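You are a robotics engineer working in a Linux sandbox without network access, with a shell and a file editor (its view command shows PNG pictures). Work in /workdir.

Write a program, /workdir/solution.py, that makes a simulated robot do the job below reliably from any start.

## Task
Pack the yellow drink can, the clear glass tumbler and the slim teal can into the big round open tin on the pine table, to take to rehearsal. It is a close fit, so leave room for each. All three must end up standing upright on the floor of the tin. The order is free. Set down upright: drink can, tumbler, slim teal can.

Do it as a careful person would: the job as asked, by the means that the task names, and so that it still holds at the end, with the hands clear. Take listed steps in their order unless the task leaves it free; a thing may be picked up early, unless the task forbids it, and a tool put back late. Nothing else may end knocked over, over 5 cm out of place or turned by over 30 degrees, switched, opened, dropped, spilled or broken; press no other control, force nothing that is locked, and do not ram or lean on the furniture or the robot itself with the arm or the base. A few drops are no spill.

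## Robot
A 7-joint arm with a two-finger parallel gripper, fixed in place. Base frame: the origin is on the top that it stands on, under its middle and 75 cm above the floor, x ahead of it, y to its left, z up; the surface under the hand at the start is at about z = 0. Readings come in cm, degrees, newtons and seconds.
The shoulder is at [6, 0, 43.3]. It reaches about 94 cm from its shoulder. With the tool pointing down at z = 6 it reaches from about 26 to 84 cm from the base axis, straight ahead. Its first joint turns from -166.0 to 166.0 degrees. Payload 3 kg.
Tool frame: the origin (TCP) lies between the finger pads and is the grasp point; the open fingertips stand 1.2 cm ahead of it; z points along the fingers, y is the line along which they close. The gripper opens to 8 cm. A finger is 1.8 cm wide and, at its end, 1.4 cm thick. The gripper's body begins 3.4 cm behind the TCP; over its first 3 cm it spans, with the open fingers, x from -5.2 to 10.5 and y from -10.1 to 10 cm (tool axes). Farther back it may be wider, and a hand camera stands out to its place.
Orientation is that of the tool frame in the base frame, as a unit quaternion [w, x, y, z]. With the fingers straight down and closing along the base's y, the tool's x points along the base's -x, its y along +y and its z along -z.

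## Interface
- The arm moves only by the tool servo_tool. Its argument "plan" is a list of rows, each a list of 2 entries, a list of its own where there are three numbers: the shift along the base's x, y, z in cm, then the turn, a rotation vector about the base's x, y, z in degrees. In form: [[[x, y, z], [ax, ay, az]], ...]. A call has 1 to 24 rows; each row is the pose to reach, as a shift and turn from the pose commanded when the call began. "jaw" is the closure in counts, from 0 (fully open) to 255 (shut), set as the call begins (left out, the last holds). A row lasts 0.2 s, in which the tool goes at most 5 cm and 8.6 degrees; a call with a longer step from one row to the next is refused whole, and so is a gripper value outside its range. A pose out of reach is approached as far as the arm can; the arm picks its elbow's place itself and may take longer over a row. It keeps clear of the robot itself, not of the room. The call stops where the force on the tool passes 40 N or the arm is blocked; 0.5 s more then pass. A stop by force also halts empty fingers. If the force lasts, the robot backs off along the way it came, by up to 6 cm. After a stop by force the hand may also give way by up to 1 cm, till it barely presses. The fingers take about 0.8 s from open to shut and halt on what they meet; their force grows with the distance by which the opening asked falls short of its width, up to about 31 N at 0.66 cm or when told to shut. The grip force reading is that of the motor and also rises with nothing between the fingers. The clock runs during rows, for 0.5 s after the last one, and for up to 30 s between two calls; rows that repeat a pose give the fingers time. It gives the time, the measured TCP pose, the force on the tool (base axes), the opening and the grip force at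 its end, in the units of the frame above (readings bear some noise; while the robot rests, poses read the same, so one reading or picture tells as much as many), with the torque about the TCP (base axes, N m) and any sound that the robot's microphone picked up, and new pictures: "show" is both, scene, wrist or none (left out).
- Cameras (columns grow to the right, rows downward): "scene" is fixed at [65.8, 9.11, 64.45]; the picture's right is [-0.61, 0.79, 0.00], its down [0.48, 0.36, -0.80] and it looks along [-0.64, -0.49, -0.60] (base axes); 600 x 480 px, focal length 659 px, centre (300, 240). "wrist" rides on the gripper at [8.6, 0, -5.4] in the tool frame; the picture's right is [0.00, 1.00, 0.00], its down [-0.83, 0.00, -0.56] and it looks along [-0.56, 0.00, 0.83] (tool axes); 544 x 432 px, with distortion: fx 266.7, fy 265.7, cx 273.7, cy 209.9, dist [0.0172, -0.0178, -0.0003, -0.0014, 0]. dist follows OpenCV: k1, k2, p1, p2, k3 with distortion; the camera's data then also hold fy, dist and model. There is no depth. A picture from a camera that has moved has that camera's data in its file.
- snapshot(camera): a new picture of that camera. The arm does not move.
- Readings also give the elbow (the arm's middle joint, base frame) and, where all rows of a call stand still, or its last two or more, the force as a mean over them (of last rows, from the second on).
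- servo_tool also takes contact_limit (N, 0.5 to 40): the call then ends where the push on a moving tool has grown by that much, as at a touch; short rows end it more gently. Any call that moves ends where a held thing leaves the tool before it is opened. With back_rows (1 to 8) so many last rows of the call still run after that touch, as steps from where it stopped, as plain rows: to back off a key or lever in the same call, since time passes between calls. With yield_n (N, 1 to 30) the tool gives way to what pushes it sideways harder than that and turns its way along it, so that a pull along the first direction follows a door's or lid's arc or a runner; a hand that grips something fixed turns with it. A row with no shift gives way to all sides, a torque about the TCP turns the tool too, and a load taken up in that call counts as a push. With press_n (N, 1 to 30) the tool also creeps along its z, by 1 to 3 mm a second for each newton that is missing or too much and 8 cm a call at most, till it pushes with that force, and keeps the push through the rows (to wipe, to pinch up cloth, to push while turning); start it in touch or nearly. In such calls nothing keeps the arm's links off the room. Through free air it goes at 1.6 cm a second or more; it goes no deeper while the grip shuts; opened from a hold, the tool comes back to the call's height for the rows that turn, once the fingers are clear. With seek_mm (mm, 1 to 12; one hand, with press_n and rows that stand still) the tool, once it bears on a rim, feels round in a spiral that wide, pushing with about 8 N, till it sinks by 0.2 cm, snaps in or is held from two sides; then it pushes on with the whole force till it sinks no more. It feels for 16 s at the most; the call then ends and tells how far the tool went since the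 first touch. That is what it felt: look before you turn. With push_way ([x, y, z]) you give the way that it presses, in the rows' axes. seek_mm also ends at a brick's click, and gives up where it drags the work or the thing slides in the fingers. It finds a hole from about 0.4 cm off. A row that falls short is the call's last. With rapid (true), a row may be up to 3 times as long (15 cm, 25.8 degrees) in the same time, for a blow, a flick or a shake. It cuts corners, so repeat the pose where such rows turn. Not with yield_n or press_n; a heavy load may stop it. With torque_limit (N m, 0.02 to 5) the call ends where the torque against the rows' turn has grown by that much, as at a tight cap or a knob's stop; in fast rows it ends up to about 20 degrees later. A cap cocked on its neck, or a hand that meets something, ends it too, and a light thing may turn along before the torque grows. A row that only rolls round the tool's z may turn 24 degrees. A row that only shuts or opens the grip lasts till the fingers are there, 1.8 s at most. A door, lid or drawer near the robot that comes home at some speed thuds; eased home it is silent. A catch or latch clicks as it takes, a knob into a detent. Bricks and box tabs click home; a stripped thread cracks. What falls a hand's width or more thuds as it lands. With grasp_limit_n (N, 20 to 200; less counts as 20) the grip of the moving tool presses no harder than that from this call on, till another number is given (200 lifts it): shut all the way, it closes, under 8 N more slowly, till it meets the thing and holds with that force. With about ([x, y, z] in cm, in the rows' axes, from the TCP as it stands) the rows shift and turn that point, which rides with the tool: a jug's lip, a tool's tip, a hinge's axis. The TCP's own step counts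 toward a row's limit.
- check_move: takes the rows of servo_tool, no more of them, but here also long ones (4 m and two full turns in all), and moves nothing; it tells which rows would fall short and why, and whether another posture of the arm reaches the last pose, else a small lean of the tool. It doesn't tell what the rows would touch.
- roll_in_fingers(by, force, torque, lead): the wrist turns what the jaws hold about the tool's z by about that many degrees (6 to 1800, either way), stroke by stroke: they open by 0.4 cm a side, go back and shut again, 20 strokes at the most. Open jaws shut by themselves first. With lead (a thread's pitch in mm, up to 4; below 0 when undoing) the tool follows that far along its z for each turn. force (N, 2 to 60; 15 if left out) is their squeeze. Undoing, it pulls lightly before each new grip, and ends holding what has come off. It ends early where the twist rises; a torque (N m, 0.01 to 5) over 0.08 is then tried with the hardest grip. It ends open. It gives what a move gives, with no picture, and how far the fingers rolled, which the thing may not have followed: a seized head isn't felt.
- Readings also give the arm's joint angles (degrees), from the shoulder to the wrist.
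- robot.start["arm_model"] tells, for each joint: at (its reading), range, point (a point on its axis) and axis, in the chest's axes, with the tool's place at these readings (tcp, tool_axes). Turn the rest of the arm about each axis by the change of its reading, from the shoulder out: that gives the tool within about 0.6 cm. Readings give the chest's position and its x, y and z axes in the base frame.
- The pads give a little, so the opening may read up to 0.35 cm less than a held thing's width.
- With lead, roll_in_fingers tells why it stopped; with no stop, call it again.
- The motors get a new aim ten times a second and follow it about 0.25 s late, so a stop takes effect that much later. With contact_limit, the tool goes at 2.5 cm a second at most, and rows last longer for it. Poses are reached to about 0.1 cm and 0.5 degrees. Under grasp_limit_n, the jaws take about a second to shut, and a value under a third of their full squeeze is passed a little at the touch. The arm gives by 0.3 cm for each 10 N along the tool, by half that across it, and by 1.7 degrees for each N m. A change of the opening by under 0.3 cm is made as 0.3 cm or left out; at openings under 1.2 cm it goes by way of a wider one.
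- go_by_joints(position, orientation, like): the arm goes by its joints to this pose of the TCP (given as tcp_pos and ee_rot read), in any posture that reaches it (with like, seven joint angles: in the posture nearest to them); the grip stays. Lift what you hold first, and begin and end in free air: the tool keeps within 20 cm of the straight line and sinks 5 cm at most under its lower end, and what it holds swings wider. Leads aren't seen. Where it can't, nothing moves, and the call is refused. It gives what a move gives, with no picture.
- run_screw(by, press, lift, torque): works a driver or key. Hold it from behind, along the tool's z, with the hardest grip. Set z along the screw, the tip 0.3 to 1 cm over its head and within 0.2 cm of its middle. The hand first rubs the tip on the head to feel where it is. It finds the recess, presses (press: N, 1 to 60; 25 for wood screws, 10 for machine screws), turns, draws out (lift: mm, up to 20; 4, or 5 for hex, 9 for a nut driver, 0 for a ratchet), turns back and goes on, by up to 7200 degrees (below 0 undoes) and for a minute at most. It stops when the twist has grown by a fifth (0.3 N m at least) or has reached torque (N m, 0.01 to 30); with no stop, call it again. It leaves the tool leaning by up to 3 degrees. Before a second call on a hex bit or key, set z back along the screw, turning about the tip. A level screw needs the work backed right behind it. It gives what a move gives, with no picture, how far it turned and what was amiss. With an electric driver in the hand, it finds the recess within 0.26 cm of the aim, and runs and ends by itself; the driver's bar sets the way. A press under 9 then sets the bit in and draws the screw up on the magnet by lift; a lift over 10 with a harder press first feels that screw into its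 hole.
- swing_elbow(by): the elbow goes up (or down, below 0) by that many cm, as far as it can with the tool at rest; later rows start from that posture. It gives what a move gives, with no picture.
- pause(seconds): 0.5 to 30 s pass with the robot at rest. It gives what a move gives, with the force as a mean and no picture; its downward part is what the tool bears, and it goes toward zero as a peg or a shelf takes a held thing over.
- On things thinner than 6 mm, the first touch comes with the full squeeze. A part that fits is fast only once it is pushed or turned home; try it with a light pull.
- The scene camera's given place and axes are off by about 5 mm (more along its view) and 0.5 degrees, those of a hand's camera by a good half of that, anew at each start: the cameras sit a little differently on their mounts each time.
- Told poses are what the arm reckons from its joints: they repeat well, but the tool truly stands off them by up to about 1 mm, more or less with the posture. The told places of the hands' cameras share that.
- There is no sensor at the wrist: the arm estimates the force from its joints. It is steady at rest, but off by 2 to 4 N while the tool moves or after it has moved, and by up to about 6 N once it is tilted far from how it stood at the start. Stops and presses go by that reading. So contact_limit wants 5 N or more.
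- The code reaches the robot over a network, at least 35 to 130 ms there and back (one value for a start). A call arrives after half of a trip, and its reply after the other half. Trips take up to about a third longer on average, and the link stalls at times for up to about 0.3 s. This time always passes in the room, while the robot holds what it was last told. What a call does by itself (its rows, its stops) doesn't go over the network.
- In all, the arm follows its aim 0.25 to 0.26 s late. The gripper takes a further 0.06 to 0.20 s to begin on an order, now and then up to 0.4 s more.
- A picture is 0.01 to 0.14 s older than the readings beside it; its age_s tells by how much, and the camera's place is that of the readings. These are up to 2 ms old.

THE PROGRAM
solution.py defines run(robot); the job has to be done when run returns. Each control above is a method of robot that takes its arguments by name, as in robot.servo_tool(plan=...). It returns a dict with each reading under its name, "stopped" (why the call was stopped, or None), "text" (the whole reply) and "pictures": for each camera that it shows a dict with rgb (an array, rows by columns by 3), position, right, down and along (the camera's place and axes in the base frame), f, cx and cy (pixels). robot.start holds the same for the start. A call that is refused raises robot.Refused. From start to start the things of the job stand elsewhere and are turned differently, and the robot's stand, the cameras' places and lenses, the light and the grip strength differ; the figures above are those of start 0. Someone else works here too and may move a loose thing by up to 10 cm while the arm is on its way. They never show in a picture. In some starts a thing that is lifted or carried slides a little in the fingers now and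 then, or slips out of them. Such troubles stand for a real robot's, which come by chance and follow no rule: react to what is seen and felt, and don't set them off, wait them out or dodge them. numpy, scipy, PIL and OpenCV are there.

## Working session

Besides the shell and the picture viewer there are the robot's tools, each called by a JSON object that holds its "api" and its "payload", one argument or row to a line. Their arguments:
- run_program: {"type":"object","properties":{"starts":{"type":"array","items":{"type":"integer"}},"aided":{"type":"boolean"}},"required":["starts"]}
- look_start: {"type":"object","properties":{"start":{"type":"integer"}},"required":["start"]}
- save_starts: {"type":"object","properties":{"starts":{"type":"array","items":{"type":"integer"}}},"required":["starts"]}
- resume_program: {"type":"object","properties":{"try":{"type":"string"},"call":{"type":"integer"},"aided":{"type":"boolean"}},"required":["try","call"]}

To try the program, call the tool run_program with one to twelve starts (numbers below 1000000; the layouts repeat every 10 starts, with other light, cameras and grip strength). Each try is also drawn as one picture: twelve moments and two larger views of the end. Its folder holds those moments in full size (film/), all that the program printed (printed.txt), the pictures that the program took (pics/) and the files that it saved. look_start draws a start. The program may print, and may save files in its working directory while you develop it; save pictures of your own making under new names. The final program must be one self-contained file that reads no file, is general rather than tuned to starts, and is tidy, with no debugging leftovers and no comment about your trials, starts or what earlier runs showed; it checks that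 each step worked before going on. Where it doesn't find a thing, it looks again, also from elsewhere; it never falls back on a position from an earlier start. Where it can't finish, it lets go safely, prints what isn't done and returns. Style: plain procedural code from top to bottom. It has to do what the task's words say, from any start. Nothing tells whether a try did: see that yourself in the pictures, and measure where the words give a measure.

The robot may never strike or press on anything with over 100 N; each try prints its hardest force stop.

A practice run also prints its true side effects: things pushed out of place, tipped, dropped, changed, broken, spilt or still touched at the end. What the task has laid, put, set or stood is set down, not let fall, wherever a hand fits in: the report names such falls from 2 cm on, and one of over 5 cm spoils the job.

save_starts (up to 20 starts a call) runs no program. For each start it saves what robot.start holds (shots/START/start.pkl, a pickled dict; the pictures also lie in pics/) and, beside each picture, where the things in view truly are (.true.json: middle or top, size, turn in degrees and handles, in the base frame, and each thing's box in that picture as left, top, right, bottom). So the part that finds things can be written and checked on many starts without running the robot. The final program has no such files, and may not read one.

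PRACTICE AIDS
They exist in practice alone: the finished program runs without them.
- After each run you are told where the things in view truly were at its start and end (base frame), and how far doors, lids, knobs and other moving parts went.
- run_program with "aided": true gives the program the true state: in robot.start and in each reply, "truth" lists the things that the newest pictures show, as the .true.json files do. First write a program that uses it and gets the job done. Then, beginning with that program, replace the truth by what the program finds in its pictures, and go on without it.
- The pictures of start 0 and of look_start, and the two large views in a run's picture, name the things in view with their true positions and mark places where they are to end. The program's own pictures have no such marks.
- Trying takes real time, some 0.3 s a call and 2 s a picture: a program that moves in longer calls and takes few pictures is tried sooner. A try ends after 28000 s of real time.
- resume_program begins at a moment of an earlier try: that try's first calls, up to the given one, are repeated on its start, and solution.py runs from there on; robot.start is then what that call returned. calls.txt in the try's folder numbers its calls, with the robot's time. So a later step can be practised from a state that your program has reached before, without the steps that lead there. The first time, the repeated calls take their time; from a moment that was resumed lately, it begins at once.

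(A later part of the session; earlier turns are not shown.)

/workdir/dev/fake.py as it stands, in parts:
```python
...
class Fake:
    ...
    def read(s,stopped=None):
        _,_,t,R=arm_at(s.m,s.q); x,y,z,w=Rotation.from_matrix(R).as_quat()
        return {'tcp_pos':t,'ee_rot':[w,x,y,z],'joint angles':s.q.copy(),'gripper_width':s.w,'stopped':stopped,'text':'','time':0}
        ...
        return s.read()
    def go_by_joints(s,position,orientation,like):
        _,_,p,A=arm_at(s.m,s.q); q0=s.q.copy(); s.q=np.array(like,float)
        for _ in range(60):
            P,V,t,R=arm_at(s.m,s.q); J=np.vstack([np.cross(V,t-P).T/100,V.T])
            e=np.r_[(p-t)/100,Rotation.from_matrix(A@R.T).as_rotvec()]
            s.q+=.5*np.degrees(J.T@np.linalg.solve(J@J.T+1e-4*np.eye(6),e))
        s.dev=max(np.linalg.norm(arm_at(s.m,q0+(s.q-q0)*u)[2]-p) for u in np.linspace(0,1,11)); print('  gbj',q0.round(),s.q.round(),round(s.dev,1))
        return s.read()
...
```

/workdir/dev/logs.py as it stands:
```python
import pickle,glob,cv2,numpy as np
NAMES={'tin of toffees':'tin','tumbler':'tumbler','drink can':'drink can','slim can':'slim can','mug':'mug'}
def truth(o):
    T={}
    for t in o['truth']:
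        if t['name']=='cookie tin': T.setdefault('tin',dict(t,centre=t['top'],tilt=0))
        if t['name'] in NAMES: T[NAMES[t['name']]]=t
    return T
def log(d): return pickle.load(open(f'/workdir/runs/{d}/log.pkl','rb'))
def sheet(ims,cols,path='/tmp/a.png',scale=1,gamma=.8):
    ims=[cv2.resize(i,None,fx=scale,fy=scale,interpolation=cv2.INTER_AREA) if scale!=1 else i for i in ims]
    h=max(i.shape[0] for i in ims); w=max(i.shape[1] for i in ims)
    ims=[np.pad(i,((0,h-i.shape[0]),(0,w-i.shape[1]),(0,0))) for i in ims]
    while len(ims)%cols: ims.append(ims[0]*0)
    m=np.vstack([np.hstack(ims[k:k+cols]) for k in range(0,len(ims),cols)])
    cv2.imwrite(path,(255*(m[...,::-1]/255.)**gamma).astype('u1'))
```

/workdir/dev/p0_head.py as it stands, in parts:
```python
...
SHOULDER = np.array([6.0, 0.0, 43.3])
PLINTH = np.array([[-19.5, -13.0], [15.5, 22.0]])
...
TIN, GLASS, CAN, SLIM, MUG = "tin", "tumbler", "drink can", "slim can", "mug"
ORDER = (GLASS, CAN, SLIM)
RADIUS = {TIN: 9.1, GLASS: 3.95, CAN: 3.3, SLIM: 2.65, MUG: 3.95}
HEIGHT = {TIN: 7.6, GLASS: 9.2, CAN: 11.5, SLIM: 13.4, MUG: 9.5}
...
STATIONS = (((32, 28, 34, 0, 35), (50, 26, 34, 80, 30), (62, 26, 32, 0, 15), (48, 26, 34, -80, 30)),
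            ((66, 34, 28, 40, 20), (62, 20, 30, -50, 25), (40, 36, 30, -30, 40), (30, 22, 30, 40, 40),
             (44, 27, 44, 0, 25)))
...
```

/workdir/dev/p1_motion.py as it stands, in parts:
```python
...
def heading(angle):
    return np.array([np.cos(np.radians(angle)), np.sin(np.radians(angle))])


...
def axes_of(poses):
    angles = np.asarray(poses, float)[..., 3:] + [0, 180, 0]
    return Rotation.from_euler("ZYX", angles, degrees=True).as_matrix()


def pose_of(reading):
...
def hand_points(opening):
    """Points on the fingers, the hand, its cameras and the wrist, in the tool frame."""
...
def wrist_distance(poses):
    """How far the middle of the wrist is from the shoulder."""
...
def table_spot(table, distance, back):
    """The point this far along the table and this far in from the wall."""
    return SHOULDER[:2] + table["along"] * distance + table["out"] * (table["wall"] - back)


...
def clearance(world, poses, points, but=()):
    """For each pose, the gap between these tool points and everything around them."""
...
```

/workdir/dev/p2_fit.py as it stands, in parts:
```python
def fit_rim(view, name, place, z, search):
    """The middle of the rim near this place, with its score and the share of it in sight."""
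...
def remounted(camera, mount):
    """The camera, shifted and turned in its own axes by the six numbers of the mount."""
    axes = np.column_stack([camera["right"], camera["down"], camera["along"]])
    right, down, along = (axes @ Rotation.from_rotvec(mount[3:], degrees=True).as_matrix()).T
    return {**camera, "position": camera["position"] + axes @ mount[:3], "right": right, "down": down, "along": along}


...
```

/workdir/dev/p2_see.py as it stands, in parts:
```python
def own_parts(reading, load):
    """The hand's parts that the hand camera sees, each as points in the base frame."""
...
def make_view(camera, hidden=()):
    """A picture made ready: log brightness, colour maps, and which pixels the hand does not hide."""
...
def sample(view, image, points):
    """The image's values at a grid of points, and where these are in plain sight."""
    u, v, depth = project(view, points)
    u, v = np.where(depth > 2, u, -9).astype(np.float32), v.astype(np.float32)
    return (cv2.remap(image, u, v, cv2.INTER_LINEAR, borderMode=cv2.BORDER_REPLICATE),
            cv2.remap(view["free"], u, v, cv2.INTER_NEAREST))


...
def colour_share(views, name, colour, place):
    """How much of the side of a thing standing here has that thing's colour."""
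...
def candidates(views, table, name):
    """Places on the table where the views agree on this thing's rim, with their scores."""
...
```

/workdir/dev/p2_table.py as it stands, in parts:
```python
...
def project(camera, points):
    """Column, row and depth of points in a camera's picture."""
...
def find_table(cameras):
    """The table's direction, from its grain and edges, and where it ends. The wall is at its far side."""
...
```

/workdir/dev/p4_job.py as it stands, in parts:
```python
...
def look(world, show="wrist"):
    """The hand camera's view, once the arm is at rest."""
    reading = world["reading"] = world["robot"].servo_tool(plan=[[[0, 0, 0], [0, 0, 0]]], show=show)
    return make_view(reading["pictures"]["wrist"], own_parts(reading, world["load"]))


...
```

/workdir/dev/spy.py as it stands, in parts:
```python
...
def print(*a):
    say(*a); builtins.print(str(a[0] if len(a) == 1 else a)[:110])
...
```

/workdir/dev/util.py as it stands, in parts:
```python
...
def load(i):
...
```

View /tmp/a.png

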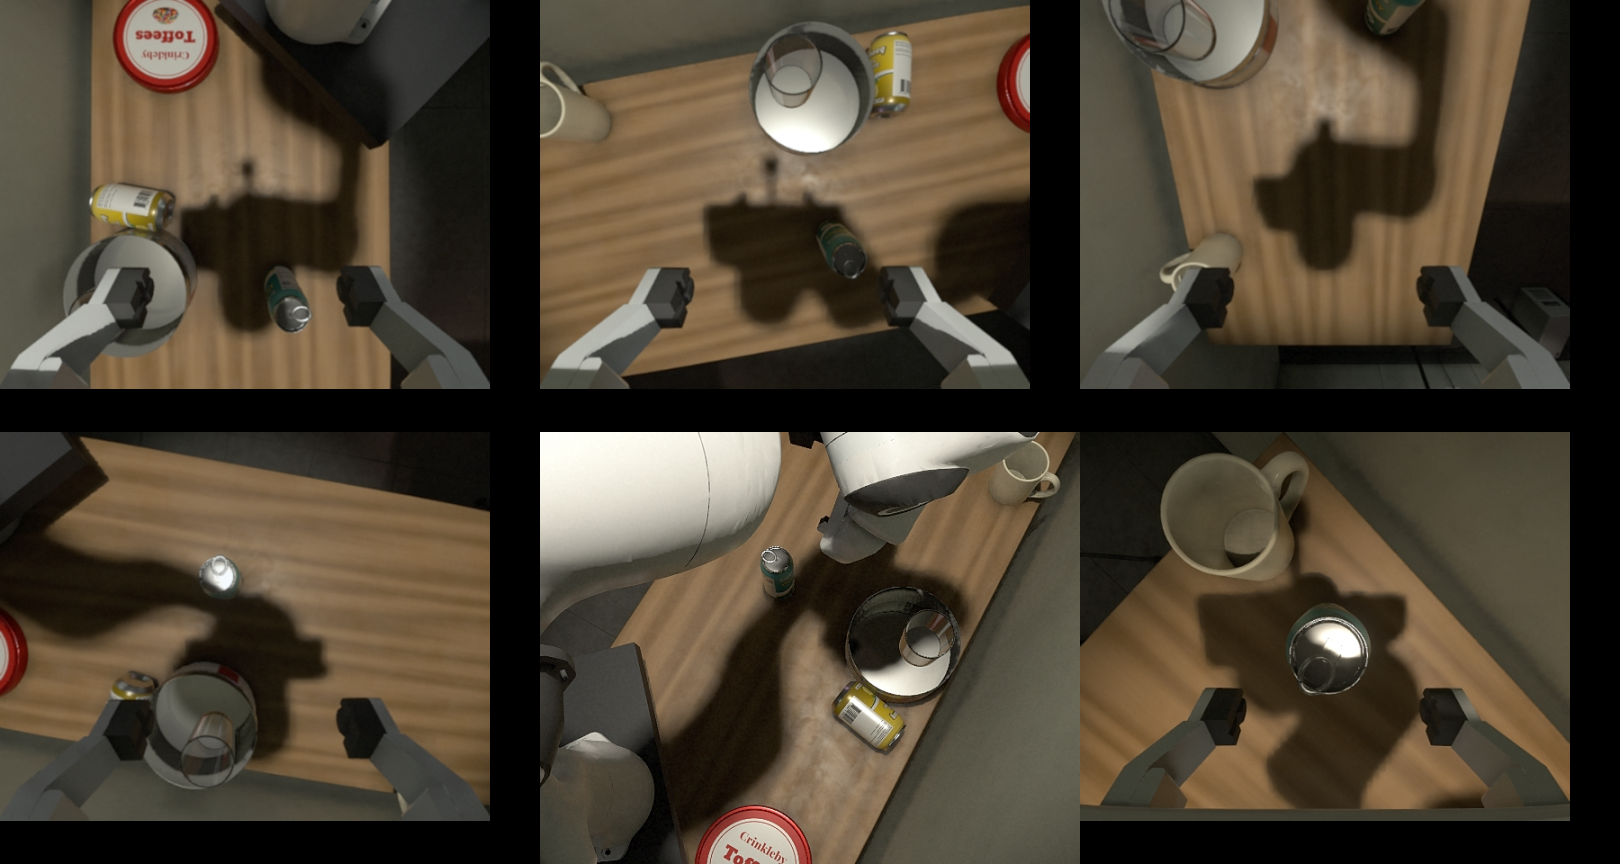

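```bash
cd /workdir/dev && cat > base.py <<'E'
for f in ('p0_head','p1_motion','p2_table','p2_see','p2_fit','p3_plan','p4_job'): exec(compile(open(f'/workdir/dev/{f}.py').read(),f,'exec'))
from logs import *
import os,sys,collections
np.set_printoptions(suppress=True,linewidth=200)
RUNS=[d for d in sorted(os.listdir('/workdir/runs')) if os.path.exists(f'/workdir/runs/{d}/log.pkl') and d>'010']
def surveys(d):
    """lists of readings, one per survey, with the truth known by then"""
    out=[];cur=[];T={}
    for t,o in log(d):
        if o.get('pictures') and 'truth' in o and not t.startswith('survey'):
            if cur: out.append((cur,dict(T))); cur=[]
        if 'truth' in o and o.get('pictures'): T.update(truth(o))
        if t=='survey/look': cur.append(o)
    if cur: out.append((cur,dict(T)))
    return out
E
cat > t5.py <<'E'
exec(open('base.py').read())
for d in RUNS:
  for L,T in surveys(d):
    L=L[:4]
    views=[make_view(o['pictures']['wrist'],own_parts(o,None)) for o in L]+[make_view(L[-1]['pictures']['scene'])]
    table=find_table(views)
    line=[]
    for name in (TIN,GLASS,CAN,SLIM):
        C=candidates(views,table,name)
        col={TIN:None,GLASS:MUG,CAN:CAN,SLIM:SLIM}[name]
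        def lab(p):
            n=min(T,key=lambda n:np.linalg.norm(p-T[n]['centre'][:2])); e=np.linalg.norm(p-T[n]['centre'][:2])
            return ('*' if n==name and e<1 else n[:2]+'%.0f'%e) if e<RADIUS[n]+3 else '?'
        line.append(name[:3].upper()+' '+' '.join('%s:%.2f'%(lab(p),s)+('/%.2f'%colour_share(views,name,col,p) if col else '') for s,p in C[:2 if name==TIN else 3]).replace('0.','.'))
    print(d[9:],' | '.join(line))
E
python3 t5.py
python3 -c "
exec(open('base.py').read())
for d in RUNS:
  s=d
  for t,o in log(d):
    if t.endswith('pick_up/look'):
        T=truth(o); n=min(ORDER,key=lambda n:np.linalg.norm(o['places'].get(n,[0,0])-np.array(o['tcp_pos'][:2])))
        v=remounted(make_view(o['pictures']['wrist'],own_parts(o,None)),o['mount'])
        m,sc,seen=fit_rim(v,n,o['places'][n],HEIGHT[n],1.2)
        c=np.array(T[n]['centre'][:2]) if n in T else np.zeros(2)
        s+=' | %s %.2f e%.2f s%.2f'%(n[:2],sc,np.linalg.norm(m-c),np.linalg.norm(o['places'][n]-c))
  print(s)
"
```

```text
11 TIN *:.68 ?:.21 | TUM *:.65/.09 ?:.41/.93 dr1:.27/.13 | DRI *:.53/.63 sl1:.41/.00 tu1:.28/.00 | SLI *:.40/.20 dr1:.27/.00 ?:.23/.00
11 TIN *:.68 ?:.21 | TUM *:.64/.11 ?:.41/.93 dr1:.27/.16 | DRI *:.54/.59 sl1:.41/.00 tu1:.29/.00 | SLI *:.38/.20 dr1:.29/.00 ?:.23/.00
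11 TIN *:.61 ?:.22 | TUM *:.42/.42 mu1:.41/.94 dr0:.31/.58 | DRI *:.41/.32 sl0:.37/.00 tu0:.27/.02 | SLI *:.51/.12 tu2:.24/.02 mu5:.23/.00
13 TIN *:.70 ?:.21 | TUM *:.59/.01 mu2:.37/.86 dr0:.29/.10 | DRI *:.52/.42 sl0:.37/.06 mu3:.32/.00 | SLI dr1:.43/.00 *:.38/.17 mu5:.26/.00
13 TIN *:.68 ?:.20 | TUM *:.50/.82 mu2:.38/.85 dr1:.33/.59 | DRI *:.47/.27 sl0:.39/.00 mu3:.32/.00 | SLI *:.46/.09 dr1:.36/.00 mu5:.26/.00
7 TIN *:.78 ?:.22 | TUM *:.65/.15 mu2:.58/.84 dr1:.26/.04 | DRI *:.57/.46 sl1:.39/.07 mu4:.38/.00 | SLI *:.49/.38 dr1:.26/.00 ?:.24/.00
7 TIN *:.75 ?:.22 | TUM *:.59/.46 mu2:.58/.84 dr1:.26/.03 | DRI *:.55/.45 sl1:.39/.06 mu4:.38/.00 | SLI *:.50/.40 dr1:.25/.00 ?:.24/.00
7 TIN *:.72 ?:.22 | TUM mu2:.57/.86 *:.55/.47 dr0:.31/.55 | DRI *:.47/.25 sl0:.39/.03 mu4:.39/.00 | SLI *:.47/.13 dr1:.26/.00 ?:.25/.00
9 TIN *:.76 ?:.21 | TUM mu2:.50/.77 *:.45/.30 dr1:.36/.25 | DRI *:.50/.40 sl0:.38/.02 mu3:.34/.00 | SLI *:.37/.20 dr1:.31/.00 mu5:.22/.00
9 TIN *:.72 ?:.21 | TUM *:.56/.72 mu2:.51/.77 dr1:.32/.55 | DRI *:.56/.48 mu3:.34/.00 sl0:.34/.00 | SLI *:.43/.32 dr1:.33/.00 mu5:.21/.00
30 TIN *:.71 ?:.18 | TUM mu2:.74/.55 *:.62/.11 dr1:.32/.08 | DRI *:.56/.43 sl0:.43/.01 mu3:.35/.00 | SLI *:.47/.06 dr1:.43/.00 mu4:.29/.00
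30 TIN *:.71 ?:.17 | TUM mu2:.73/.55 *:.57/.31 dr1:.33/.08 | DRI *:.55/.43 sl0:.43/.00 mu3:.36/.00 | SLI *:.44/.06 dr1:.44/.00 mu4:.28/.00
30 TIN *:.64 ?:.18 | TUM mu2:.73/.61 *:.47/.46 dr1:.33/.66 | DRI *:.61/.22 mu3:.35/.00 sl1:.32/.01 | SLI *:.53/.15 dr0:.52/.00 mu4:.28/.00
31 TIN *:.70 ?:.20 | TUM *:.69/.15 ?:.42/.97 dr1:.27/.14 | DRI *:.56/.64 sl1:.34/.00 ?:.31/.00 | SLI *:.37/.17 dr1:.30/.00 ?:.27/.00
31 TIN *:.65 ?:.19 | TUM *:.49/.52 mu2:.43/.98 dr1:.32/.69 | DRI *:.48/.33 sl0:.39/.01 mu4:.32/.00 | SLI *:.49/.17 dr0:.29/.00 ?:.27/.00
32 TIN *:.60 ?:.18 | TUM *:.52/.15 mu2:.39/.81 dr1:.29/.07 | DRI *:.52/.52 sl2:.34/.02 mu5:.26/.00 | SLI dr1:.40/.00 *:.30/.36 ?:.16/.00
32 TIN *:.58 ?:.17 | TUM *:.42/.87 mu2:.41/.80 dr1:.29/.05 | DRI *:.48/.51 sl1:.32/.02 tu2:.27/.00 | SLI dr1:.31/.00 *:.29/.32 ti4:.22/.00
32 TIN *:.53 ?:.17 | TUM mu2:.48/.89 *:.37/.72 dr1:.28/.38 | DRI *:.41/.31 mu5:.26/.00 sl1:.25/.06 | SLI *:.32/.17 dr1:.27/.00 dr5:.21/.00
33 TIN *:.69 ?:.19 | TUM *:.60/.07 mu2:.48/.80 dr1:.29/.10 | DRI *:.54/.50 sl0:.38/.06 mu3:.30/.00 | SLI dr1:.43/.00 *:.39/.18 mu6:.27/.00
33 TIN *:.68 ?:.18 | TUM *:.53/.86 mu2:.50/.80 ?:.23/.78 | DRI sl0:.37/.07 tu2:.32/.00 mu3:.30/.00 | SLI *:.42/.19 mu5:.24/.00 ti4:.22/.00
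33 TIN *:.68 ?:.20 | TUM *:.53/.85 mu2:.48/.81 ?:.23/.79 | DRI sl0:.37/.07 tu2:.31/.00 mu3:.29/.00 | SLI *:.44/.19 mu6:.25/.00 mu5:.23/.00
33 TIN *:.68 ?:.18 | TUM *:.53/.85 mu2:.49/.81 ?:.23/.78 | DRI sl0:.37/.06 tu2:.31/.00 mu3:.29/.00 | SLI *:.44/.21 mu5:.23/.00 mu6:.23/.00
33 TIN *:.68 ?:.17 | TUM *:.53/.85 mu2:.50/.77 ti5:.23/.71 | DRI sl0:.37/.06 tu2:.31/.00 mu3:.30/.00 | SLI *:.44/.19 mu5:.24/.00 ti4:.23/.00
33 TIN *:.68 ?:.19 | TUM *:.53/.85 mu2:.49/.81 ?:.23/.77 | DRI sl0:.37/.06 tu2:.31/.00 mu3:.29/.00 | SLI *:.45/.19 mu6:.24/.00 mu5:.23/.00
34 TIN *:.80 ?:.22 | TUM *:.59/.03 ?:.54/.83 dr1:.31/.09 | DRI *:.60/.55 sl1:.40/.05 ?:.35/.00 | SLI *:.52/.42 dr1:.50/.00 tu3:.25/.00
34 TIN *:.81 ?:.21 | TUM *:.56/.80 mu1:.54/.83 dr1:.34/.08 | DRI *:.55/.68 sl1:.40/.05 mu4:.35/.00 | SLI *:.49/.42 dr1:.46/.00 ti2:.27/.00
34 TIN *:.76 ?:.21 | TUM *:.54/.80 mu1:.53/.85 dr0:.39/.52 | DRI *:.60/.23 sl0:.36/.00 mu4:.34/.00 | SLI dr0:.60/.00 *:.40/.08 ti2:.26/.00
35 TIN *:.71 ?:.19 | TUM mu1:.55/.84 *:.55/.00 dr1:.23/.18 | DRI *:.48/.30 mu4:.39/.00 sl1:.29/.05 | SLI *:.32/.53 dr2:.30/.00 mu6:.29/.00
35 TIN *:.62 ?:.19 | TUM mu1:.55/.80 *:.47/.77 dr1:.30/.65 | DRI *:.53/.20 mu4:.38/.00 sl1:.31/.02 | SLI *:.48/.33 dr0:.30/.00 ?:.29/.00
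36 TIN *:.76 ?:.22 | TUM *:.62/.03 mu2:.48/.95 dr0:.26/.11 | DRI *:.55/.58 mu5:.35/.00 tu0:.30/.00 | SLI dr1:.29/.00 ?:.25/.01 tu1:.22/.00
36 TIN *:.75 ?:.22 | TUM *:.50/.74 mu2:.48/.95 dr0:.37/.55 | DRI *:.58/.25 mu4:.34/.00 ti2:.29/.02 | SLI dr1:.42/.00 ti1:.25/.00 mu7:.25/.00
37 TIN *:.63 ?:.18 | TUM *:.62/.16 mu1:.56/.80 dr1:.22/.09 | DRI *:.48/.40 sl2:.34/.05 mu5:.29/.00 | SLI *:.42/.48 dr1:.26/.00 tu3:.20/.00
37 TIN *:.63 ?:.19 | TUM *:.59/.12 mu1:.57/.80 dr1:.22/.08 | DRI *:.48/.37 sl2:.36/.05 mu5:.29/.00 | SLI *:.43/.49 dr1:.28/.00 tu3:.24/.00
37 TIN *:.56 ?:.20 | TUM mu1:.57/.84 *:.49/.53 dr0:.32/.35 | DRI *:.49/.20 sl0:.35/.01 tu1:.30/.04 | SLI *:.41/.18 dr0:.34/.00 tu2:.23/.00
38 TIN *:.74 ?:.20 | TUM *:.59/.11 mu2:.51/.85 dr1:.21/.32 | DRI *:.55/.37 sl0:.40/.02 tu1:.25/.00 | SLI *:.44/.20 dr2:.37/.00 tu2:.27/.00
38 TIN *:.69 ?:.20 | TUM mu2:.50/.86 *:.46/.67 dr1:.26/.45 | DRI *:.46/.33 mu5:.23/.00 sl0:.22/.01 | SLI dr1:.35/.00 *:.26/.40 ?:.19/.00
39 TIN *:.73 ?:.21 | TUM mu2:.49/.81 *:.39/.31 dr1:.36/.27 | DRI *:.49/.34 sl1:.37/.02 mu4:.28/.00 | SLI *:.37/.17 dr1:.32/.00 mu5:.24/.00
39 TIN *:.74 ?:.20 | TUM mu2:.49/.81 *:.43/.32 dr1:.35/.27 | DRI *:.48/.33 sl0:.38/.02 mu4:.29/.00 | SLI *:.37/.16 dr1:.31/.00 mu6:.26/.00
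39 TIN *:.70 ?:.20 | TUM *:.55/.78 mu2:.48/.81 dr1:.33/.69 | DRI *:.52/.37 sl0:.34/.00 mu4:.30/.00 | SLI *:.46/.25 dr0:.32/.00 mu5:.26/.00
40 TIN *:.82 ?:.19 | TUM mu2:.69/.50 *:.64/.09 dr1:.30/.05 | DRI *:.58/.44 sl0:.45/.00 mu3:.40/.00 | SLI *:.46/.07 dr2:.40/.00 mu4:.31/.00
40 TIN *:.74 ?:.19 | TUM mu2:.69/.59 *:.50/.43 dr0:.34/.68 | DRI *:.62/.24 sl0:.40/.01 mu3:.40/.00 | SLI *:.56/.19 dr1:.48/.00 mu5:.32/.00
58 TIN *:.68 ?:.21 | TUM *:.60/.11 mu1:.46/.88 ?:.21/.18 | DRI *:.60/.24 sl0:.38/.02 mu4:.35/.00 | SLI *:.46/.22 dr2:.45/.00 ?:.26/.00
58 TIN *:.67 ?:.21 | TUM *:.50/.76 mu1:.45/.88 dr1:.24/.26 | DRI *:.58/.27 sl0:.38/.01 mu4:.36/.00 | SLI *:.46/.23 dr2:.43/.00 ?:.26/.00
58 TIN *:.62 ?:.20 | TUM *:.46/.63 mu0:.44/.89 dr0:.29/.53 | DRI *:.46/.43 mu4:.35/.00 sl0:.23/.02 | SLI dr1:.40/.00 *:.30/.40 ?:.27/.00
010_start11 | tu 0.08 e7.55 s7.34 | tu 0.70 e0.22 s0.15 | dr 0.70 e0.13 s0.09 | sl 0.61 e0.18 s0.19
010_start13 | tu 0.70 e0.24 s0.07 | dr 0.66 e0.19 s0.15 | sl 0.60 e0.24 s0.08
010_start7 | tu 0.74 e0.09 s0.02 | dr 0.60 e0.22 s0.18 | dr 0.61 e0.23 s0.09 | sl 0.67 e0.23 s0.20
010_start9 | tu 0.74 e0.24 s0.20 | dr 0.65 e0.27 s0.22 | sl 0.71 e0.36 s0.24
011_start30 | tu 0.08 e7.90 s8.43 | tu 0.69 e0.32 s0.11 | dr 0.67 e0.26 s0.17 | sl 0.63 e0.27 s0.21
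011_start31 | tu 0.68 e0.29 s0.13 | dr 0.64 e0.33 s0.16 | sl 0.67 e0.09 s0.39
011_start32 | tu 0.63 e0.13 s0.08 | dr 0.69 e0.07 s0.02 | dr 0.70 e0.09 s0.08 | sl 0.69 e0.20 s0.37
011_start33 | tu 0.74 e0.14 s0.15 | dr 0.65 e0.04 s0.16 | dr 0.28 e27.76 s27.55 | dr 0.29 e27.75 s27.50 | dr 0.29 e27.79 s27.62 | dr 0.29 e27.79 s27.55
011_start34 | tu 0.65 e0.12 s0.28 | dr 0.08 e7.33 s7.24 | dr 0.60 e0.27 s0.17 | sl 0.61 e0.20 s0.15
011_start35 | tu 0.69 e0.11 s0.25 | dr 0.61 e0.32 s0.51 | sl 0.68 e0.09 s0.47
011_start36 | tu 0.74 e0.09 s0.03 | dr 0.62 e0.09 s0.06 | sl 0.13 e0.51 s1.75
011_start37 | tu 0.19 e7.57 s6.39 | tu 0.53 e0.12 s0.11 | dr 0.51 e0.39 s0.29 | sl 0.60 e0.21 s0.21
011_start38 | tu 0.71 e0.11 s0.04 | dr 0.57 e0.17 s0.05 | sl 0.65 e0.17 s0.31
011_start39 | tu 0.06 e7.76 s7.92 | tu 0.70 e0.15 s0.14 | dr 0.63 e0.15 s0.16 | sl 0.66 e0.10 s0.16
011_start40 | tu 0.81 e0.03 s0.14 | dr 0.68 e0.08 s0.10 | sl 0.69 e0.21 s0.16
011_start58 | tu 0.73 e0.15 s0.08 | dr 0.10 e9.76 s9.77 | dr 0.68 e0.10 s0.01 | sl 0.71 e0.18 s0.14
```

```bash
cd /workdir/dev && python3 -c "
exec(open('base.py').read())
L,T=surveys('011_start36')[1]
ims=[]
c=np.array(T[SLIM]['centre'][:2])
for o in L:
    v=make_view(o['pictures']['wrist'],own_parts(o,None))
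    im=v['rgb'].copy()
    m,s,seen=fit_rim(v,SLIM,c,13.4,.8)
    u,w,_=project(v,[*c,13.4]); cv2.circle(im,(int(u),int(w)),30,(255,0,255),1); cv2.putText(im,'%.2f %.2f %.2f'%(s,seen,colour_share([v],SLIM,SLIM,c)),(5,20),0,.6,(255,255,255),2)
    ims.append(im)
sheet(ims,3,scale=.95)"
```

```text
(no output)
```

View /tmp/a.png

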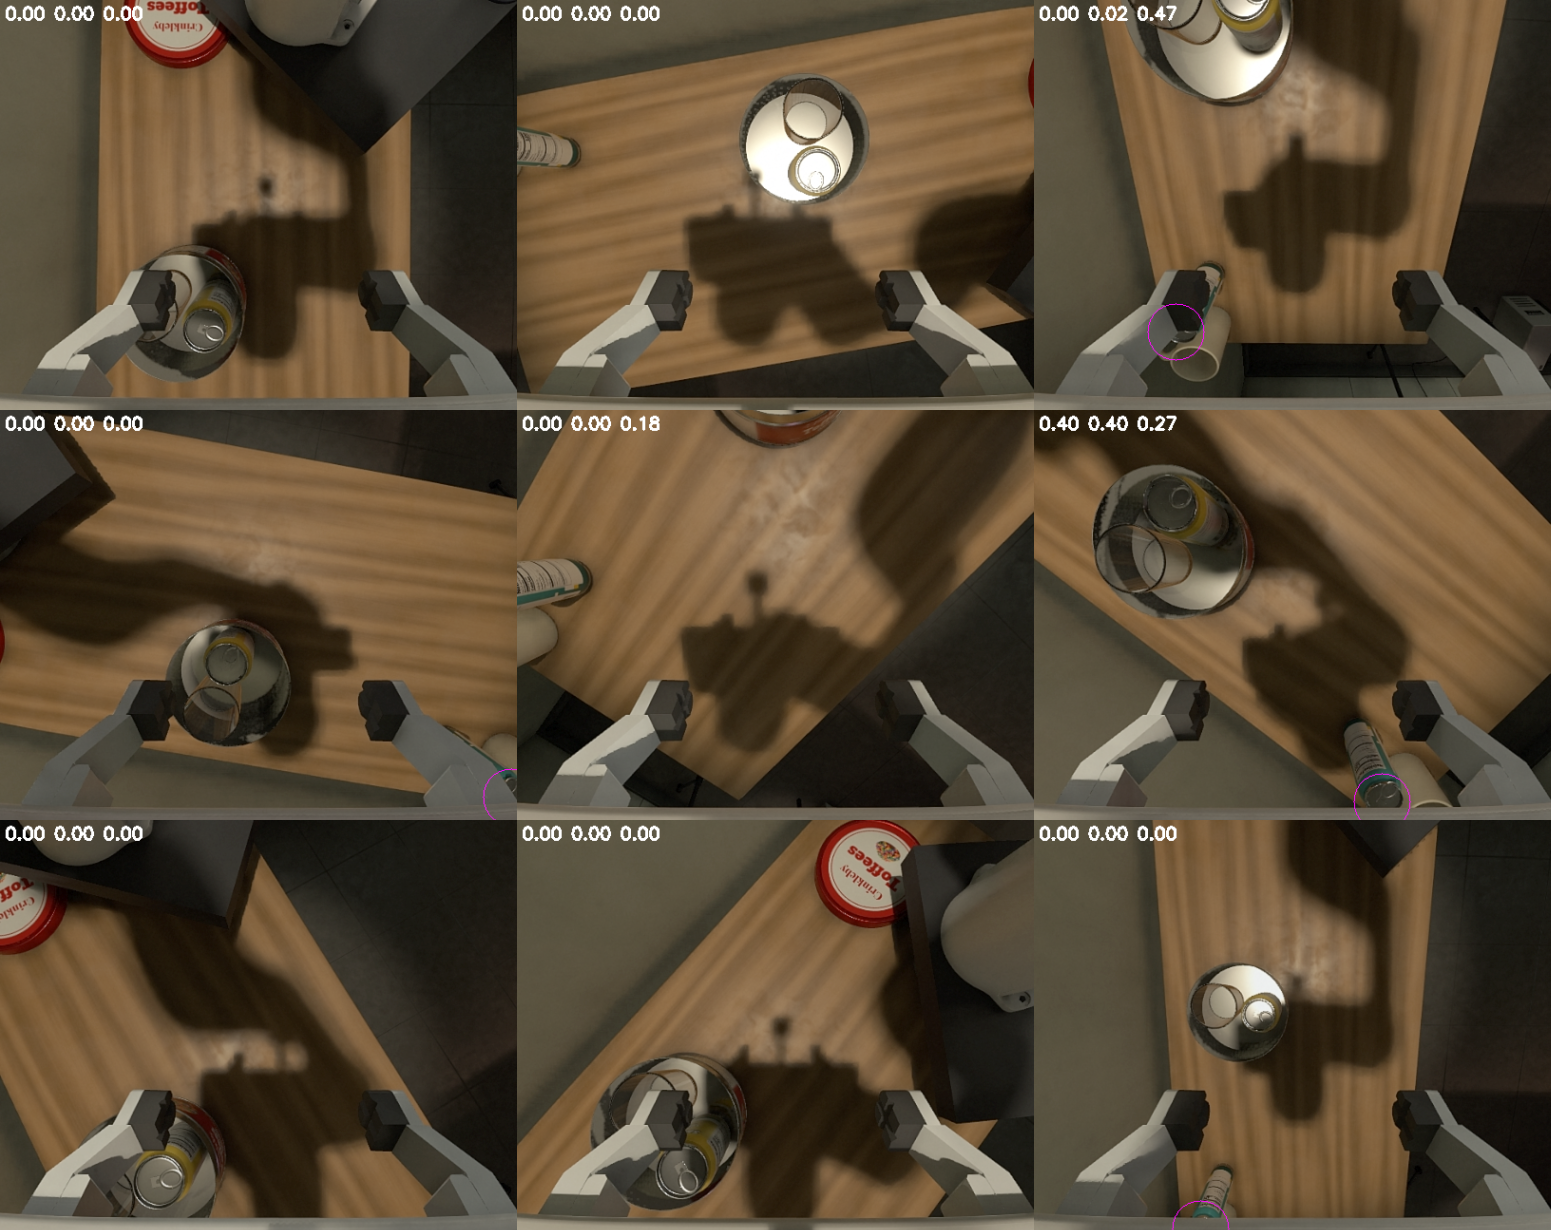

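```bash
cd /workdir/dev && cat > cov.py <<'E'
exec(open('fake.py').read())
import itertools
s,_=util.load(0); cam0=s['pictures']['wrist']; p0=pose_of(s); R0=axes_of(p0)
def cam_at(p):
    R=axes_of(p)@R0.T
    return {**cam0,'position':p[:3]+R@(cam0['position']-p0[:3]),**{k:R@cam0[k] for k in('right','down','along')}}
free=make_view(cam0,own_parts(s,None))['free']
cells={}
for wall in (33,41):
    tb={'along':heading(45),'out':heading(-45),'wall':wall}
    c=np.array([table_spot(tb,d,b) for d in np.arange(0,92,3) for b in np.arange(4,52,3)])
    r=np.linalg.norm(c-SHOULDER[:2],axis=1)
    c=c[(r<91)&(r>16)&(np.linalg.norm(np.maximum(np.maximum(PLINTH[0]-c,c-PLINTH[1]),0),axis=1)>3)]
    cells[wall]=(tb,c)
ring=heading(np.arange(0,360,45)).T
def cover(st):
    out=[]
    for wall,(tb,c) in cells.items():
        p=np.array([*table_spot(tb,st[0],st[1]),st[2],45-st[3],st[4],0])
        if not 26<wrist_distance(p)<68: return None
        w={'table':tb,'places':{}}
        if clearance(w,p,HP)[0]<6: return None
        cam=cam_at(p)
        for z,rad in ((13.4,2.4),(9.2,4)):
            P=np.dstack([c[:,None]+ring*rad,np.full((len(c),8),z)])
            u,v,d=project(cam,P); ok=(d>2)&(u>4)&(u<539)&(v>4)&(v<427)
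            ok&=free[np.clip(v,0,431).astype(int),np.clip(u,0,543).astype(int)]>0
            ang=np.degrees(np.arctan2(np.linalg.norm(c-cam['position'][:2],axis=1),cam['position'][2]-z))
            out.append(ok.all(1)*np.clip((62-ang)/12,0,1))
    return np.concatenate(out)
HP=hand_points(8)[::5]
S={}
for st in itertools.product((16,24,32,40,48,56,64,70),(18,26,34,42),(30,36,42),(-90,-60,-30,0,30,60,90),(0,15,30,45)):
    c=cover(st)
    if c is not None: S[st]=c
K=list(S); M=np.array([S[k] for k in K]); print(M.shape)
def val(n): return (2*np.minimum(n,1)+np.minimum(n,2)+.2*np.minimum(n,3)).mean(-1)
def rep(n): return [round(float((n>=k).mean()),3) for k in (.5,1.5,2.5)]
print('old',rep(sum(cover(st) if cover(st) is not None else 0 for st in STATIONS[0])))
base=0*M[0]
for N in (5,6):
    pick=[]
    for _ in range(N): pick.append(np.argmax(val(M[pick].sum(0)+M)))
    for it in range(4):
        for j in range(N): pick[j]=np.argmax(val(M[pick[:j]+pick[j+1:]].sum(0)+M))
    print(N,sorted(K[k] for k in pick),rep(M[pick].sum(0)))
n=M[pick].sum(0); more=[]
for _ in range(4):
    k=np.argmax(np.sqrt(n+M+.1).mean(1)-10*np.isin(np.arange(len(K)),pick+more)); more.append(k); n=n+M[k]
print([K[k] for k in more],rep(n))
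E
python3 cov.py
```

```text
(1688, 1694)
old [0.791, 0.354, 0.0]
5 [(32, 42, 42, -90, 45), (40, 42, 42, -90, 45), (48, 42, 42, -90, 45), (56, 34, 42, 90, 30), (64, 26, 42, -30, 0)] [0.999, 0.996, 0.848]
6 [(32, 42, 42, -90, 45), (40, 26, 42, 30, 45), (48, 42, 42, -90, 45), (56, 34, 42, 90, 45), (56, 42, 42, -90, 45), (64, 34, 42, 0, 0)] [1.0, 1.0, 0.927]
[(40, 42, 42, -90, 45), (56, 42, 42, -60, 45), (56, 42, 42, 90, 0), (48, 42, 42, 90, 0)] [1.0, 1.0, 0.994]
```

```bash
cd /workdir/dev && python3 - <<'E'
s=open('cov.py').read()
s=s.replace("(30,36,42),(-90,-60,-30,0,30,60,90),(0,15,30,45)","(32,37),(-85,-60,-30,0,30,60,85),(0,12,24,36)").replace("(16,24,32,40,48,56,64,70),(18,26,34,42)","(20,26,32,38,44,50,56,62,68),(20,26,32,38)")
a=s.index("base=0*M[0]")
s=s[:a]+'''
home=cover((32,28,34,0,35))
for N in (4,5):
    pick=[]
    def free_of(p): return -10*np.array([any(k[3]==K[j][3] and abs(k[0]-K[j][0])<20 for j in p) for k in K])
    for _ in range(N): pick.append(np.argmax(val(home+M[pick].sum(0)+M)+free_of(pick)))
    for it in range(4):
        for j in range(N): o=pick[:j]+pick[j+1:]; pick[j]=np.argmax(val(home+M[o].sum(0)+M)+free_of(o))
    print(N,sorted(K[k] for k in pick),rep(home+M[pick].sum(0)))
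n=home+M[pick].sum(0); more=[]
for _ in range(4):
    k=np.argmax(np.log(n+M+.1).mean(1)+free_of(pick+more)); more.append(k); n=n+M[k]
print([K[k] for k in more],rep(n))
'''
open('cov2.py','w').write(s)
E
python3 cov2.py
```

```text
(1468, 1694)
old [0.791, 0.354, 0.0]
4 [(26, 20, 37, 30, 24), (62, 32, 37, -85, 36), (62, 38, 37, 85, 12), (68, 38, 37, 60, 12)] [0.995, 0.917, 0.38]
5 [(26, 20, 37, 30, 24), (32, 32, 37, -85, 36), (62, 26, 37, -30, 0), (62, 26, 37, 30, 12), (62, 38, 37, 85, 12)] [0.999, 0.971, 0.702]
[(56, 32, 37, -85, 36), (62, 38, 37, -60, 36), (32, 38, 37, 60, 0), (56, 38, 37, 60, 0)] [0.999, 0.988, 0.929]
```

```bash
cd /workdir/dev && cat > t6.py <<'E'
exec(open('base.py').read())
def stats(views,c,z):
    out=[]
    for v in views:
        P=np.array([np.column_stack([c+r*heading(np.arange(0,360,15)).T,np.full(24,z)]) for r in (.8,1.6,2.3,3)])
        val,seen=sample(v,v['colours'][MUG],P)
        if seen.mean()>.7: out.append((val*seen).sum()/seen.sum())
    return out
for d in RUNS:
  for L,T in surveys(d)[:2]:
    views=[make_view(o['pictures']['wrist'],own_parts(o,None)) for o in L[:4]]+[make_view(L[-1]['pictures']['scene'])]
    pl=L[0]['places'] or [o for t,o in log(d) if o.get('places')][0]['places']
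    c=np.array(T[GLASS]['centre'][:2]); 
    if np.linalg.norm(c-T[TIN]['centre'][:2])<8: continue
    print(d[9:],'glass',np.round(stats(views,c,9.2),2),round(colour_share(views,GLASS,MUG,c),2),'mug',np.round(stats(views,pl[MUG],9.2),2) if MUG in pl else None)
E
python3 t6.py
```

```text
11 glass [0.   0.01 0.05 0.06] 0.09 mug []
11 glass [0.01 0.   0.08 0.  ] 0.11 mug []
13 glass [0.13 0.   0.15 0.12] 0.01 mug []
7 glass [0. 0. 0. 0.] 0.15 mug [1. 1.]
9 glass [0.03 0.13 0.17 1.  ] 0.3 mug [1. 1.]
30 glass [0.   0.24 0.29 0.11 0.  ] 0.11 mug [1. 1. 1.]
30 glass [0.09 0.21 0.52 0.06] 0.28 mug [1. 1. 1.]
31 glass [0.02 0.03 0.02 0.  ] 0.15 mug []
32 glass [0.1  0.16 0.18 0.28] 0.13 mug [1.]
33 glass [0.14 0.   0.09 0.12] 0.07 mug [1.]
34 glass [0.   0.08] 0.03 mug [1.]
35 glass [0.2  0.03 0.01] 0.0 mug [1.]
36 glass [0. 0. 0. 0.] 0.04 mug [1. 1.]
37 glass [0.   0.01 0.02 0.  ] 0.16 mug [1.]
37 glass [0.   0.17 0.03 0.  ] 0.13 mug [1.]
38 glass [0.33 0.55 0.25 0.04] 0.1 mug [1.]
39 glass [0.03 0.08 1.  ] 0.3 mug [1.   0.98]
39 glass [0.03 0.06 1.  ] 0.33 mug [1.   0.87]
40 glass [0.   0.14 0.11 0.11 0.  ] 0.1 mug [1. 1.]
58 glass [0.61 0.49 0.15 0.02] 0.04 mug [1. 1.]
```

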